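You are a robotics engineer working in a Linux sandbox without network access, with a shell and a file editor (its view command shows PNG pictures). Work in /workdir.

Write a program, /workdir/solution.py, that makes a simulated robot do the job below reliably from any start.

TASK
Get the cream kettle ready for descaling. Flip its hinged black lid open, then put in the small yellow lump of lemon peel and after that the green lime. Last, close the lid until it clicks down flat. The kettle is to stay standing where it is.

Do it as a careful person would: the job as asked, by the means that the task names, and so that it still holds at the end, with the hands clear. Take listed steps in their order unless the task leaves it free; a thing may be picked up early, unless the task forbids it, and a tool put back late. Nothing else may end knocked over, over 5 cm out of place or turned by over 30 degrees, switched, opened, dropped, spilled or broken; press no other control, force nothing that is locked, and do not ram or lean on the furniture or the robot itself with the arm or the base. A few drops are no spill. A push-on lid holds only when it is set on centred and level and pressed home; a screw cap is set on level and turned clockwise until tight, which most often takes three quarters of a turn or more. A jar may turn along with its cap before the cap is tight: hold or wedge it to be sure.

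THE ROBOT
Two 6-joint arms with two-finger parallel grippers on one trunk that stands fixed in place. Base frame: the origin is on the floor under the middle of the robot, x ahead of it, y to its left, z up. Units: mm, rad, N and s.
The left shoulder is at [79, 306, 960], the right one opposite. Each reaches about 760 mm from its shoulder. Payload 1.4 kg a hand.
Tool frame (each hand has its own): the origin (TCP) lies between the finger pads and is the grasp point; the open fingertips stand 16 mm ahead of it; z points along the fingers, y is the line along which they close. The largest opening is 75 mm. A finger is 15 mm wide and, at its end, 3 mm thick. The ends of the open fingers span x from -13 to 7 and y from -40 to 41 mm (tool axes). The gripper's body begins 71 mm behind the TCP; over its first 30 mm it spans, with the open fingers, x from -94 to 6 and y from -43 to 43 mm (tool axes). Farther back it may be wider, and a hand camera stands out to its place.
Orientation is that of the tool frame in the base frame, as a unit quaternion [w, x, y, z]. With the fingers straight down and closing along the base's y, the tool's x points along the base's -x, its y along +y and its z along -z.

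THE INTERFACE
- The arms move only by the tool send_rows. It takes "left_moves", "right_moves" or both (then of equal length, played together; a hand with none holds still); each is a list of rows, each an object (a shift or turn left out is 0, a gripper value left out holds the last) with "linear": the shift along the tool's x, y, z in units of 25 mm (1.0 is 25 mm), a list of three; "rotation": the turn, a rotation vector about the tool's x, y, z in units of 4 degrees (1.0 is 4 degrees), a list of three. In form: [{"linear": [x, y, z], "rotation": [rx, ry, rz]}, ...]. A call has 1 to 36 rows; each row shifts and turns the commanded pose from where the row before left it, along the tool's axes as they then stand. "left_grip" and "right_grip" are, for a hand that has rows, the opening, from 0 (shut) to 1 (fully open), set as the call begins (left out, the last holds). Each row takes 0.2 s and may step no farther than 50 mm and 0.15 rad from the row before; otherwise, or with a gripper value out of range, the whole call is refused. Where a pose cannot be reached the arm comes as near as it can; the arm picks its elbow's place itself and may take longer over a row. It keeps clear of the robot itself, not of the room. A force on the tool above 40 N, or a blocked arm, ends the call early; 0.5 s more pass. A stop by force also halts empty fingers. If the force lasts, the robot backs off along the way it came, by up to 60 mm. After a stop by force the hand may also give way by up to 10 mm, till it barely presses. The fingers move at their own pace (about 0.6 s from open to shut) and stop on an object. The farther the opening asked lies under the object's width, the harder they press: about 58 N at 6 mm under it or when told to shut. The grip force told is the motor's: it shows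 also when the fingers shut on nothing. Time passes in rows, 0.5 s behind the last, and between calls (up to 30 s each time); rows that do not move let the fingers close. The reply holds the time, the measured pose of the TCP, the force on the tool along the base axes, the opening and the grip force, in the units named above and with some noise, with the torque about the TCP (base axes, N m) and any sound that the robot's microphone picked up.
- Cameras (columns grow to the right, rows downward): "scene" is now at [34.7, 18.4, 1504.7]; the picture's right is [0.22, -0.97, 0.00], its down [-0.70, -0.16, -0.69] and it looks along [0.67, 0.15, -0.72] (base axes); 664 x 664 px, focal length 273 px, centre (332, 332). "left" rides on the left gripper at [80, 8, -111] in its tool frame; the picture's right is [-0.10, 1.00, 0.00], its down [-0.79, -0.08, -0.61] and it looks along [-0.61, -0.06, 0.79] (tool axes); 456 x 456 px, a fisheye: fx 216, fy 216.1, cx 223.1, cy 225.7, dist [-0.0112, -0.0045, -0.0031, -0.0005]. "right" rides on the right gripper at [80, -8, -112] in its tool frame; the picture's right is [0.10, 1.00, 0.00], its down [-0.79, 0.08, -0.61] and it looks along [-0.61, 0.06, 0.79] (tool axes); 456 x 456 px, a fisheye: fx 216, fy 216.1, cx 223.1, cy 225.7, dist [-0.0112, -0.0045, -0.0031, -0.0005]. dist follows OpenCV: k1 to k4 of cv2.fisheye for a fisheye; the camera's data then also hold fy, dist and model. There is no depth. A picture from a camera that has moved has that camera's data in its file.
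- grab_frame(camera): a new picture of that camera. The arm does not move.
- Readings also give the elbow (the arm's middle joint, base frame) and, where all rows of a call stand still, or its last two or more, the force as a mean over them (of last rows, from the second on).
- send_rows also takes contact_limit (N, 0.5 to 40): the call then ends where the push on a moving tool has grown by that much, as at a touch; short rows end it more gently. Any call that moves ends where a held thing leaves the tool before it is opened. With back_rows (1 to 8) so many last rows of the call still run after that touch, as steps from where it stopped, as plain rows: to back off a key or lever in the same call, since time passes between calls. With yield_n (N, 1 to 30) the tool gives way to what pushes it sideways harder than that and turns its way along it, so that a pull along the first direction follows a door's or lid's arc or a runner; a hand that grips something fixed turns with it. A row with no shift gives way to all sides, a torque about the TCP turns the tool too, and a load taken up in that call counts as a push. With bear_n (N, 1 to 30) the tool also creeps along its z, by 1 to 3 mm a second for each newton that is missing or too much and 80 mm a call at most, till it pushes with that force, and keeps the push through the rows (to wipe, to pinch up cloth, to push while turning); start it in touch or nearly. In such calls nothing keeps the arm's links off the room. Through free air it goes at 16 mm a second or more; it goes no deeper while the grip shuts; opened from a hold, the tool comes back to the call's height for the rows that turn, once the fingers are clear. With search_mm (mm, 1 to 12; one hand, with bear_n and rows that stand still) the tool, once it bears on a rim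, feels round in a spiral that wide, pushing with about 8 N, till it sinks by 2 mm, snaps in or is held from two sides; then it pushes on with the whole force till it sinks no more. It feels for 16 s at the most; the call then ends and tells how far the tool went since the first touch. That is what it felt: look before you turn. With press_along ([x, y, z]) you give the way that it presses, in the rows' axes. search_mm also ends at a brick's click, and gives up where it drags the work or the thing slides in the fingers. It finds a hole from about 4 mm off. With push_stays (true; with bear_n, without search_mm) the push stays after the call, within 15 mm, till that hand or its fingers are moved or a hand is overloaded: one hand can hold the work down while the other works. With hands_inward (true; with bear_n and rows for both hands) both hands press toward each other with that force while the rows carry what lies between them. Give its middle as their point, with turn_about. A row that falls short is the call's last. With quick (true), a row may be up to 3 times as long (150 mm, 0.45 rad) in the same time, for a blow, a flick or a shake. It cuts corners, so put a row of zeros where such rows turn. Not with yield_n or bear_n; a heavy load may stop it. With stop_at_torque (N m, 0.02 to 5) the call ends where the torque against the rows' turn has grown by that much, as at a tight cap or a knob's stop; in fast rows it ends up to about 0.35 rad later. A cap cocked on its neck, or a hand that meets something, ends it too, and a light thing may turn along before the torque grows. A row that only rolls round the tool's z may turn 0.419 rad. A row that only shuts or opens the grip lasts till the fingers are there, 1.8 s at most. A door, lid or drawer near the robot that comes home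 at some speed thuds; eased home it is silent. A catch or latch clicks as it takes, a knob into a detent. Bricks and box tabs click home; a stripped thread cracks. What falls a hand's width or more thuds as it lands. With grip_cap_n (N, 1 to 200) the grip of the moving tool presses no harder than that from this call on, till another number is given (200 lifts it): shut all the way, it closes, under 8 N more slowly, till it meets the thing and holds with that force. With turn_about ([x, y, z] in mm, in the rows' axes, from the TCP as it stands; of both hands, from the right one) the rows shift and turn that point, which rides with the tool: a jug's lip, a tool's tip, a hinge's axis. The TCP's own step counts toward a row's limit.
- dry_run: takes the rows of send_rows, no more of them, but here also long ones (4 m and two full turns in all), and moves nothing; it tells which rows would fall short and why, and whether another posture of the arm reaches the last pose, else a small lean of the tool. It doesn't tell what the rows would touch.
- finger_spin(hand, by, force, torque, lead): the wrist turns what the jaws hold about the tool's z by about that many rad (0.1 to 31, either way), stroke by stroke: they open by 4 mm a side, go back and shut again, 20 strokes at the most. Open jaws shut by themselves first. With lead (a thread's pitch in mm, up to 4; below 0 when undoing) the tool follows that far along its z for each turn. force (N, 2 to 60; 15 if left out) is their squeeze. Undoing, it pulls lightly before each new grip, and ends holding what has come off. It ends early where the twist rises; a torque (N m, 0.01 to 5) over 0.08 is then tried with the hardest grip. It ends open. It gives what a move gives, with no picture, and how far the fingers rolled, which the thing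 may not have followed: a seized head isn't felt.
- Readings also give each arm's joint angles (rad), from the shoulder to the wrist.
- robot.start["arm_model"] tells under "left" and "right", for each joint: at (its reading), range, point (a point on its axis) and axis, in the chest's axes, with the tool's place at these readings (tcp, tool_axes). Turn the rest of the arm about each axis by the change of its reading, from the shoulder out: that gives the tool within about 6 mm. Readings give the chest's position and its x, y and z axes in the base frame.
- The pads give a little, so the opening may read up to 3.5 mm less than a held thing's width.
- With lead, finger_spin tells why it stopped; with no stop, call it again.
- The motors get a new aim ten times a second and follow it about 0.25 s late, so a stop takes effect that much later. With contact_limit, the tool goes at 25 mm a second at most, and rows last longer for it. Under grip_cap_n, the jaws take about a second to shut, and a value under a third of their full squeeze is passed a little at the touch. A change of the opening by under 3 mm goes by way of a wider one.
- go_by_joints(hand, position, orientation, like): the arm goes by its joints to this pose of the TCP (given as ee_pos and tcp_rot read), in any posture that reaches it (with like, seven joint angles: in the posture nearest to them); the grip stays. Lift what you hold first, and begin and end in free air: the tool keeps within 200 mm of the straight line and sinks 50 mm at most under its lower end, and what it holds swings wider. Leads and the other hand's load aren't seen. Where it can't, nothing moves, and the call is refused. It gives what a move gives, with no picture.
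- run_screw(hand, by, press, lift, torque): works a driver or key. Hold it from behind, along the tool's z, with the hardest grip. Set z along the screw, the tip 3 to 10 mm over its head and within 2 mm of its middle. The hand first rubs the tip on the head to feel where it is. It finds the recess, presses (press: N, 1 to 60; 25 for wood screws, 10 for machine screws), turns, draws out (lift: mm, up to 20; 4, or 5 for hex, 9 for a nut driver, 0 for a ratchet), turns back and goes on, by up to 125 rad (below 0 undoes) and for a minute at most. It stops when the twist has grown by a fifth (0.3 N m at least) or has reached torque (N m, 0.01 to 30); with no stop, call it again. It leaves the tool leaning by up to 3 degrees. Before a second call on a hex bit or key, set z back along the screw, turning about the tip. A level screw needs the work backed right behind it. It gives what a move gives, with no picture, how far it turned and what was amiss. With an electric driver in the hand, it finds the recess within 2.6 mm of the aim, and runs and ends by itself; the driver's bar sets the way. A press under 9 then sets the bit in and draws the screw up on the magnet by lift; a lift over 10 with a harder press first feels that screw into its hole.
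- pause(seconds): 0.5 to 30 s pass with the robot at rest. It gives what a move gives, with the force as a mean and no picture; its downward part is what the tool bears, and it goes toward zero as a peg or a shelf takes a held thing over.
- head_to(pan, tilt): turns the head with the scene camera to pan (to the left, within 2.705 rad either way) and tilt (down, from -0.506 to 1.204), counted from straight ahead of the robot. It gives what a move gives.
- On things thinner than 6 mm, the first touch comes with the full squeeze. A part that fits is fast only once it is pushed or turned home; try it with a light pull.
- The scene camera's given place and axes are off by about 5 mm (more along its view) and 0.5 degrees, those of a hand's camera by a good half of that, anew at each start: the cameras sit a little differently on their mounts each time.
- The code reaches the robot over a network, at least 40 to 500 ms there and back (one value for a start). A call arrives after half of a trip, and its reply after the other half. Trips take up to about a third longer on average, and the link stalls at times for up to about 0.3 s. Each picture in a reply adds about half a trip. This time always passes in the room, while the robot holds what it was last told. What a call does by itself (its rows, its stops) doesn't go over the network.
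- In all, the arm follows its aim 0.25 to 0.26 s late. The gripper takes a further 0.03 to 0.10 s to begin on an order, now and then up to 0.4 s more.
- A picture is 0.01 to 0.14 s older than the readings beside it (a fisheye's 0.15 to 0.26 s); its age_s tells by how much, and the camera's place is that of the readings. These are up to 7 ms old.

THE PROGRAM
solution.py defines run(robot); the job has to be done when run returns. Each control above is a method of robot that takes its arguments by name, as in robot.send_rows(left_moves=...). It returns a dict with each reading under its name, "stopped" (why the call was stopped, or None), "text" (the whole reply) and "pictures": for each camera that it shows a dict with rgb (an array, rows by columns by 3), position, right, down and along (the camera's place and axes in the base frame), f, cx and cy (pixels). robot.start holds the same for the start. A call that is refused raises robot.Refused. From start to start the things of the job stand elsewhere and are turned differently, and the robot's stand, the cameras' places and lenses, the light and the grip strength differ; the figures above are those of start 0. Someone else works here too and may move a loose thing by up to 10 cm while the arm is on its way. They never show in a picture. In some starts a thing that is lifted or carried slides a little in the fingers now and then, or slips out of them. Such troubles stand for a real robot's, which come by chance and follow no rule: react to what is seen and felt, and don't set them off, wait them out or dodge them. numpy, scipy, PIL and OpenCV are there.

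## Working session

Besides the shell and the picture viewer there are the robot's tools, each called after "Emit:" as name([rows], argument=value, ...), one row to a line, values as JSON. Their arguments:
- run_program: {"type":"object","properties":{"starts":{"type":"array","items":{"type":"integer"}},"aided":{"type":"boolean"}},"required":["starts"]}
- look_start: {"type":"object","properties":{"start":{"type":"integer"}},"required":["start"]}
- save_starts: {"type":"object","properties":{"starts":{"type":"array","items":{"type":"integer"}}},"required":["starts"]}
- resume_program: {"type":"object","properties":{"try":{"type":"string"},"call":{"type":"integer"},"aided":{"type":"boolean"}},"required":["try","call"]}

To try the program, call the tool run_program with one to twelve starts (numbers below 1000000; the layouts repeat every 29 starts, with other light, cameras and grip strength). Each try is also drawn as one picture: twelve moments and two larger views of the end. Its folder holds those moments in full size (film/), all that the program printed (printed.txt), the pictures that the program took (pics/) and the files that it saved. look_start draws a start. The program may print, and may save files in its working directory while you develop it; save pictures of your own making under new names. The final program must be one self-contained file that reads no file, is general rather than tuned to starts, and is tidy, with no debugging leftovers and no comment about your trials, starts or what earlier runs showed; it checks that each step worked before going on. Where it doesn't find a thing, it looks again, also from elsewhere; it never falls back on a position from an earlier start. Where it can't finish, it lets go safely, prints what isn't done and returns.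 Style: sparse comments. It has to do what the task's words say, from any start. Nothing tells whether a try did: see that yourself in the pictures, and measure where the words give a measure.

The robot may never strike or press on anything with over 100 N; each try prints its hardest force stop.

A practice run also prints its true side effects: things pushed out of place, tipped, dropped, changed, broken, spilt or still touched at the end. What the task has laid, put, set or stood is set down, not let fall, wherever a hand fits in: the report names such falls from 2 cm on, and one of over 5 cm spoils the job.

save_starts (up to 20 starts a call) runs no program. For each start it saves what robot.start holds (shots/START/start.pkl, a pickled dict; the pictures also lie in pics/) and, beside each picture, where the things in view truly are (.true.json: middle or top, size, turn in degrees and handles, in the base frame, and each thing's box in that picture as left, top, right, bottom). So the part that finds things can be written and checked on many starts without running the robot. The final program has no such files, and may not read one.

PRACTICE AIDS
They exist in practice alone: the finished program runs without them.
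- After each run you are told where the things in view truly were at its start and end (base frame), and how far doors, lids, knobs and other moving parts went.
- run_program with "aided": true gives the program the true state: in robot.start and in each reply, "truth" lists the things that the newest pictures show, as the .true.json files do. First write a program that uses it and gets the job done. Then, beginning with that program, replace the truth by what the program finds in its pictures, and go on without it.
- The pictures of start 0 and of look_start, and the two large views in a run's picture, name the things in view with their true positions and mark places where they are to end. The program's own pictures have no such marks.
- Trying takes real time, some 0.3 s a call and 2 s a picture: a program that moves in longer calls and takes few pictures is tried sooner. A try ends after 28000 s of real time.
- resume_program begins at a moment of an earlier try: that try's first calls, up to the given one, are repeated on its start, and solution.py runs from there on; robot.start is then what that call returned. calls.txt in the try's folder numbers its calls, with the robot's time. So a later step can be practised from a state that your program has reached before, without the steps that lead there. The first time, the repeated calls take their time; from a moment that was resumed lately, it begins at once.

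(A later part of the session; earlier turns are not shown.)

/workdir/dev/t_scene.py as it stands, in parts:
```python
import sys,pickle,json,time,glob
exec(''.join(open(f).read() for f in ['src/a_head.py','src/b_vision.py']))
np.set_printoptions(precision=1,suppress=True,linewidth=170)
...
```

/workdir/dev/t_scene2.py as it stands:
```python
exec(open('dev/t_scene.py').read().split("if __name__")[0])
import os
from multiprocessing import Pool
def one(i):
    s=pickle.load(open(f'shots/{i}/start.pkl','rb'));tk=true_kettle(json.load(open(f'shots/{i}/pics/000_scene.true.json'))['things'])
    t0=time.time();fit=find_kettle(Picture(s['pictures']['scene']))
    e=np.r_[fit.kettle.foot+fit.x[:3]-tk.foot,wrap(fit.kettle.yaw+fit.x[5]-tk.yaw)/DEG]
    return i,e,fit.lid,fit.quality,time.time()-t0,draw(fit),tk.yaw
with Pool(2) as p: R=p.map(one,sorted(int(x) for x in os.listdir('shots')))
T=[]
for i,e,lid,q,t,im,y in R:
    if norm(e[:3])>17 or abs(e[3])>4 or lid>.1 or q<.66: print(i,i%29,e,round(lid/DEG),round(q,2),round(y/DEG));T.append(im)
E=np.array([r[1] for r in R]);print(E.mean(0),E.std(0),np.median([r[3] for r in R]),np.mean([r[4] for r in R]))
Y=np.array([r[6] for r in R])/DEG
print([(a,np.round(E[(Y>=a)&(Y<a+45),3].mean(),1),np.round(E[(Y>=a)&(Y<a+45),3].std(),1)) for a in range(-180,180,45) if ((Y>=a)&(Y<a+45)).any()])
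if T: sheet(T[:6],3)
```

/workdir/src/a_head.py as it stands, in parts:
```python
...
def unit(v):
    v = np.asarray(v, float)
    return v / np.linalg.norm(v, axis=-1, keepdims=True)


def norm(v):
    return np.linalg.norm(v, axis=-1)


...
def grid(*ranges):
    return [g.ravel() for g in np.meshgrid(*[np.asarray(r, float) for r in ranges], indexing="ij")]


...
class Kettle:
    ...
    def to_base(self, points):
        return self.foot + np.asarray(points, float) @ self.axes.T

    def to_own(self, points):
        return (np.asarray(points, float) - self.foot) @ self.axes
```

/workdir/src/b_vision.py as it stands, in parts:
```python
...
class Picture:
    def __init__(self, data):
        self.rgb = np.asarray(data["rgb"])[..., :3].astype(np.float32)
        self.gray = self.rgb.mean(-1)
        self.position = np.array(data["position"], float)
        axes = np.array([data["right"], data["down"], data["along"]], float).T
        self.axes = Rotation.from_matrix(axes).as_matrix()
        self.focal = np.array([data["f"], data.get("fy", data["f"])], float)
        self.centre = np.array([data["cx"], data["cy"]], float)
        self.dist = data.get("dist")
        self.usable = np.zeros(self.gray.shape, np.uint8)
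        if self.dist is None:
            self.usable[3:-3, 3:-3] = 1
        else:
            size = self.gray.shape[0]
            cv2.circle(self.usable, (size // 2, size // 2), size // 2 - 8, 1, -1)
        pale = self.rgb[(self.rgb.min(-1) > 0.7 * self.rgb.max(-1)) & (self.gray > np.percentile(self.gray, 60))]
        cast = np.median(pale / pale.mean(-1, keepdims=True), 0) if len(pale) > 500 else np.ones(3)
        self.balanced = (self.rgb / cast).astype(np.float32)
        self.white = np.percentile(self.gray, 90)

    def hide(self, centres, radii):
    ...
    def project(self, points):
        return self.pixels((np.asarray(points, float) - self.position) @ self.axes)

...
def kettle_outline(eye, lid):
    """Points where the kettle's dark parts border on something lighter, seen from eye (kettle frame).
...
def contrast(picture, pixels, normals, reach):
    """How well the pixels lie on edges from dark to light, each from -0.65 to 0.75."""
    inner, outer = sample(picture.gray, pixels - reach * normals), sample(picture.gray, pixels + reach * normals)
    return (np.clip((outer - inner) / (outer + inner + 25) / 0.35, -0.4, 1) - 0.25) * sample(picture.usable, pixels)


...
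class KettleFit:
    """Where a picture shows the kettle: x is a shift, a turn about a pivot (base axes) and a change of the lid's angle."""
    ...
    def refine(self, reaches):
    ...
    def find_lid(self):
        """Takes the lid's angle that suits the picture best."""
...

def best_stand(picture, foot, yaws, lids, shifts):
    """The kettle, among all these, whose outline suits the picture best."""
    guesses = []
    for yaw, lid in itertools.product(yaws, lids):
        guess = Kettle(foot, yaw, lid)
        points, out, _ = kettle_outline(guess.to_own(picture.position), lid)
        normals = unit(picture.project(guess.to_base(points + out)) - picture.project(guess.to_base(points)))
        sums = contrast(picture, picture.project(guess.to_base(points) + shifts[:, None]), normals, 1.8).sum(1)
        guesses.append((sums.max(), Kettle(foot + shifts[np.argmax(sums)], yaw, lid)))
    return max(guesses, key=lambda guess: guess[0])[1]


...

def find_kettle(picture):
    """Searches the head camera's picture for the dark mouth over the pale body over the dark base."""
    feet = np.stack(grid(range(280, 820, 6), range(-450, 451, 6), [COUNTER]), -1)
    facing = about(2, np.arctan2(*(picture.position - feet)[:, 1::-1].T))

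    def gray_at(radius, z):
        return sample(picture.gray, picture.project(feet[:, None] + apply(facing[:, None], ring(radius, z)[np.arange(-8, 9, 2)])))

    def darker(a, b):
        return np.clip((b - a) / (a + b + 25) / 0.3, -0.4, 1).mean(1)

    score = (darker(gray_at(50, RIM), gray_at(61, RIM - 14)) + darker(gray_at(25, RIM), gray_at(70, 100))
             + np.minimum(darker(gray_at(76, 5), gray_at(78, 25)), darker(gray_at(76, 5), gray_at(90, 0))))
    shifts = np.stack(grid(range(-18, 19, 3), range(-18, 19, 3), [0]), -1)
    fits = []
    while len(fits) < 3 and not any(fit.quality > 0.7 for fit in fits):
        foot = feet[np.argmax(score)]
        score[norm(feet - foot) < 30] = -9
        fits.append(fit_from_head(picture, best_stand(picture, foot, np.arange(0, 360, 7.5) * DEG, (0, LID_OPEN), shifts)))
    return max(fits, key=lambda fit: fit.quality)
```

View /workdir/dev/v.png

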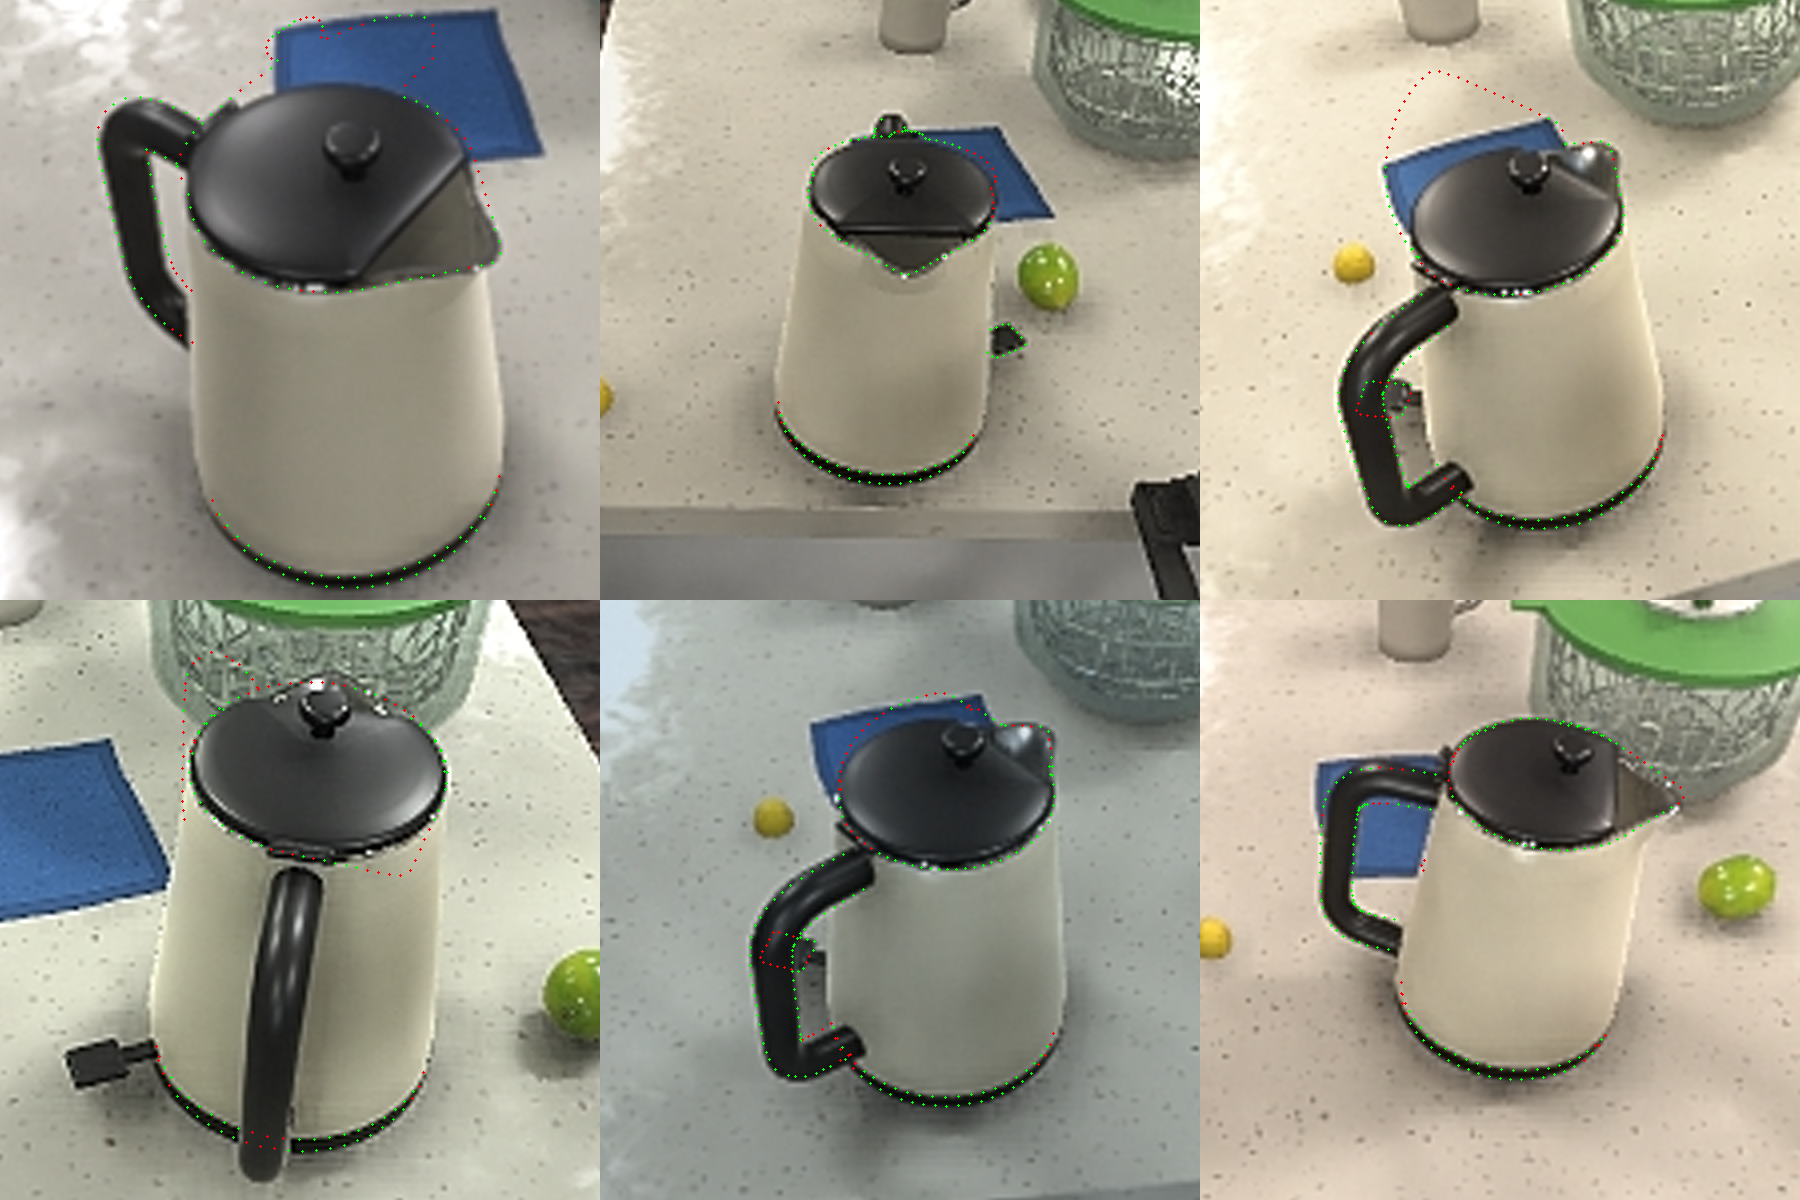

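```bash
cd /workdir; python3 - <<'EOF'
s=open('src/b_vision.py').read()
s=s.replace('''        self.rgb = np.asarray(data["rgb"])[..., :3].astype(np.float32)
        self.gray = self.rgb.mean(-1)
''','''        self.rgb = np.asarray(data["rgb"])[..., :3].astype(np.float32)
        gray = self.rgb.mean(-1)
''')
s=s.replace("np.zeros(self.gray.shape, np.uint8)","np.zeros(gray.shape, np.uint8)").replace("size = self.gray.shape[0]","size = gray.shape[0]")
s=s.replace("(self.gray > np.percentile(self.gray, 60))","(gray > np.percentile(gray, 60))")
s=s.replace('''        self.white = np.percentile(self.gray, 90)
''','''        self.white = np.percentile(gray, 90)
        # Anything coloured counts as light, so that only black things are dark.
        colourful = cv2.GaussianBlur(self.balanced, (0, 0), 0.7)
        self.light = gray + np.clip(np.ptp(colourful, axis=-1) - 8, 0, None)
''')
s=s.replace("picture.gray","picture.light").replace("gray_at","light_at")
a=s.index("def best_stand");b=s.index("def find_kettle")
s=s[:a]+'''def likely_stands(picture, foot, yaws, lids, shifts, tolerance):
    """A kettle for each yaw and lid, shifted to suit the picture; the best comes first."""
    guesses = []
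    for yaw, lid in itertools.product(yaws, lids):
        guess = Kettle(foot, yaw, lid)
        points, out, _ = kettle_outline(guess.to_own(picture.position), lid)
        normals = unit(picture.project(guess.to_base(points + out)) - picture.project(guess.to_base(points)))
        sums = contrast(picture, picture.project(guess.to_base(points) + shifts[:, None]), normals, tolerance).sum(1)
        guesses.append((-sums.max(), Kettle(foot + shifts[np.argmax(sums)], yaw, lid)))
    return [guess for _, guess in sorted(guesses, key=lambda guess: guess[0])]


def fit_from_head(picture, near):
    shifts = np.stack(grid(range(-8, 9, 2), range(-8, 9, 2), [-4, 0, 4]), -1)
    guess = likely_stands(picture, near.foot, near.yaw + np.arange(-9, 10, 2) * DEG, [near.lid], shifts, 1.8)[0]
    fit = KettleFit(picture, guess, guess.foot, [30, 30, 3, 0.006, 0.006, 0.3, 1e-4])
    fit.refine([2.5, 2, 2]).find_lid().spread[6] = 0.05
    return fit.refine([2, 2])


'''+s[b:]
a=s.index("    shifts = np.stack(grid(range(-18");
s=s[:a]+'''    shifts = np.stack(grid(range(-24, 25, 4), range(-24, 25, 4), [0]), -1)
    fits = []
    for _ in range(3):
        foot = feet[np.argmax(score)]
        score[norm(feet - foot) < 30] = -9
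        guesses = likely_stands(picture, foot, np.arange(0, 360, 7.5) * DEG, (0, LID_OPEN), shifts, 3.0)
        for _ in range(3):
            fits.append(fit_from_head(picture, guesses[0]))
            guesses = [guess for guess in guesses if np.cos(guess.yaw - guesses[0].yaw) < 0.9]
        if any(fit.quality > 0.7 for fit in fits):
            break
    return max(fits, key=lambda fit: fit.quality)


'''
open('src/b_vision.py','w').write(s)
EOF
OMP_NUM_THREADS=1 python3 dev/t_scene2.py | sed 's/np.float64//g'
```

```text
1 1 [ 5.8 -0.6 -4.   4.3] -2 0.81 81
22 22 [ 6.8 -4.2  4.3  0.6] 8 0.89 -2
1016 1 [ 7.5 -1.9 -3.7  4. ] -1 0.78 81
1044 0 [10.1 14.8 -4.6  2.2] -1 0.78 90
[1.5 0.6 0.4 0.4] [5.9 4.4 3.3 1.3] 0.8254716981132075 1.3774097425128342
[(-180, (-0.8), (0.7)), (-135, (0.1), (0.5)), (-90, (-0.1), (0.4)), (-45, (0.2), (0.7)), (0, (-0.1), (0.5)), (45, (1.5), (1.9)), (90, (1.7), (0.8)), (135, (0.3), (0.5))]
```

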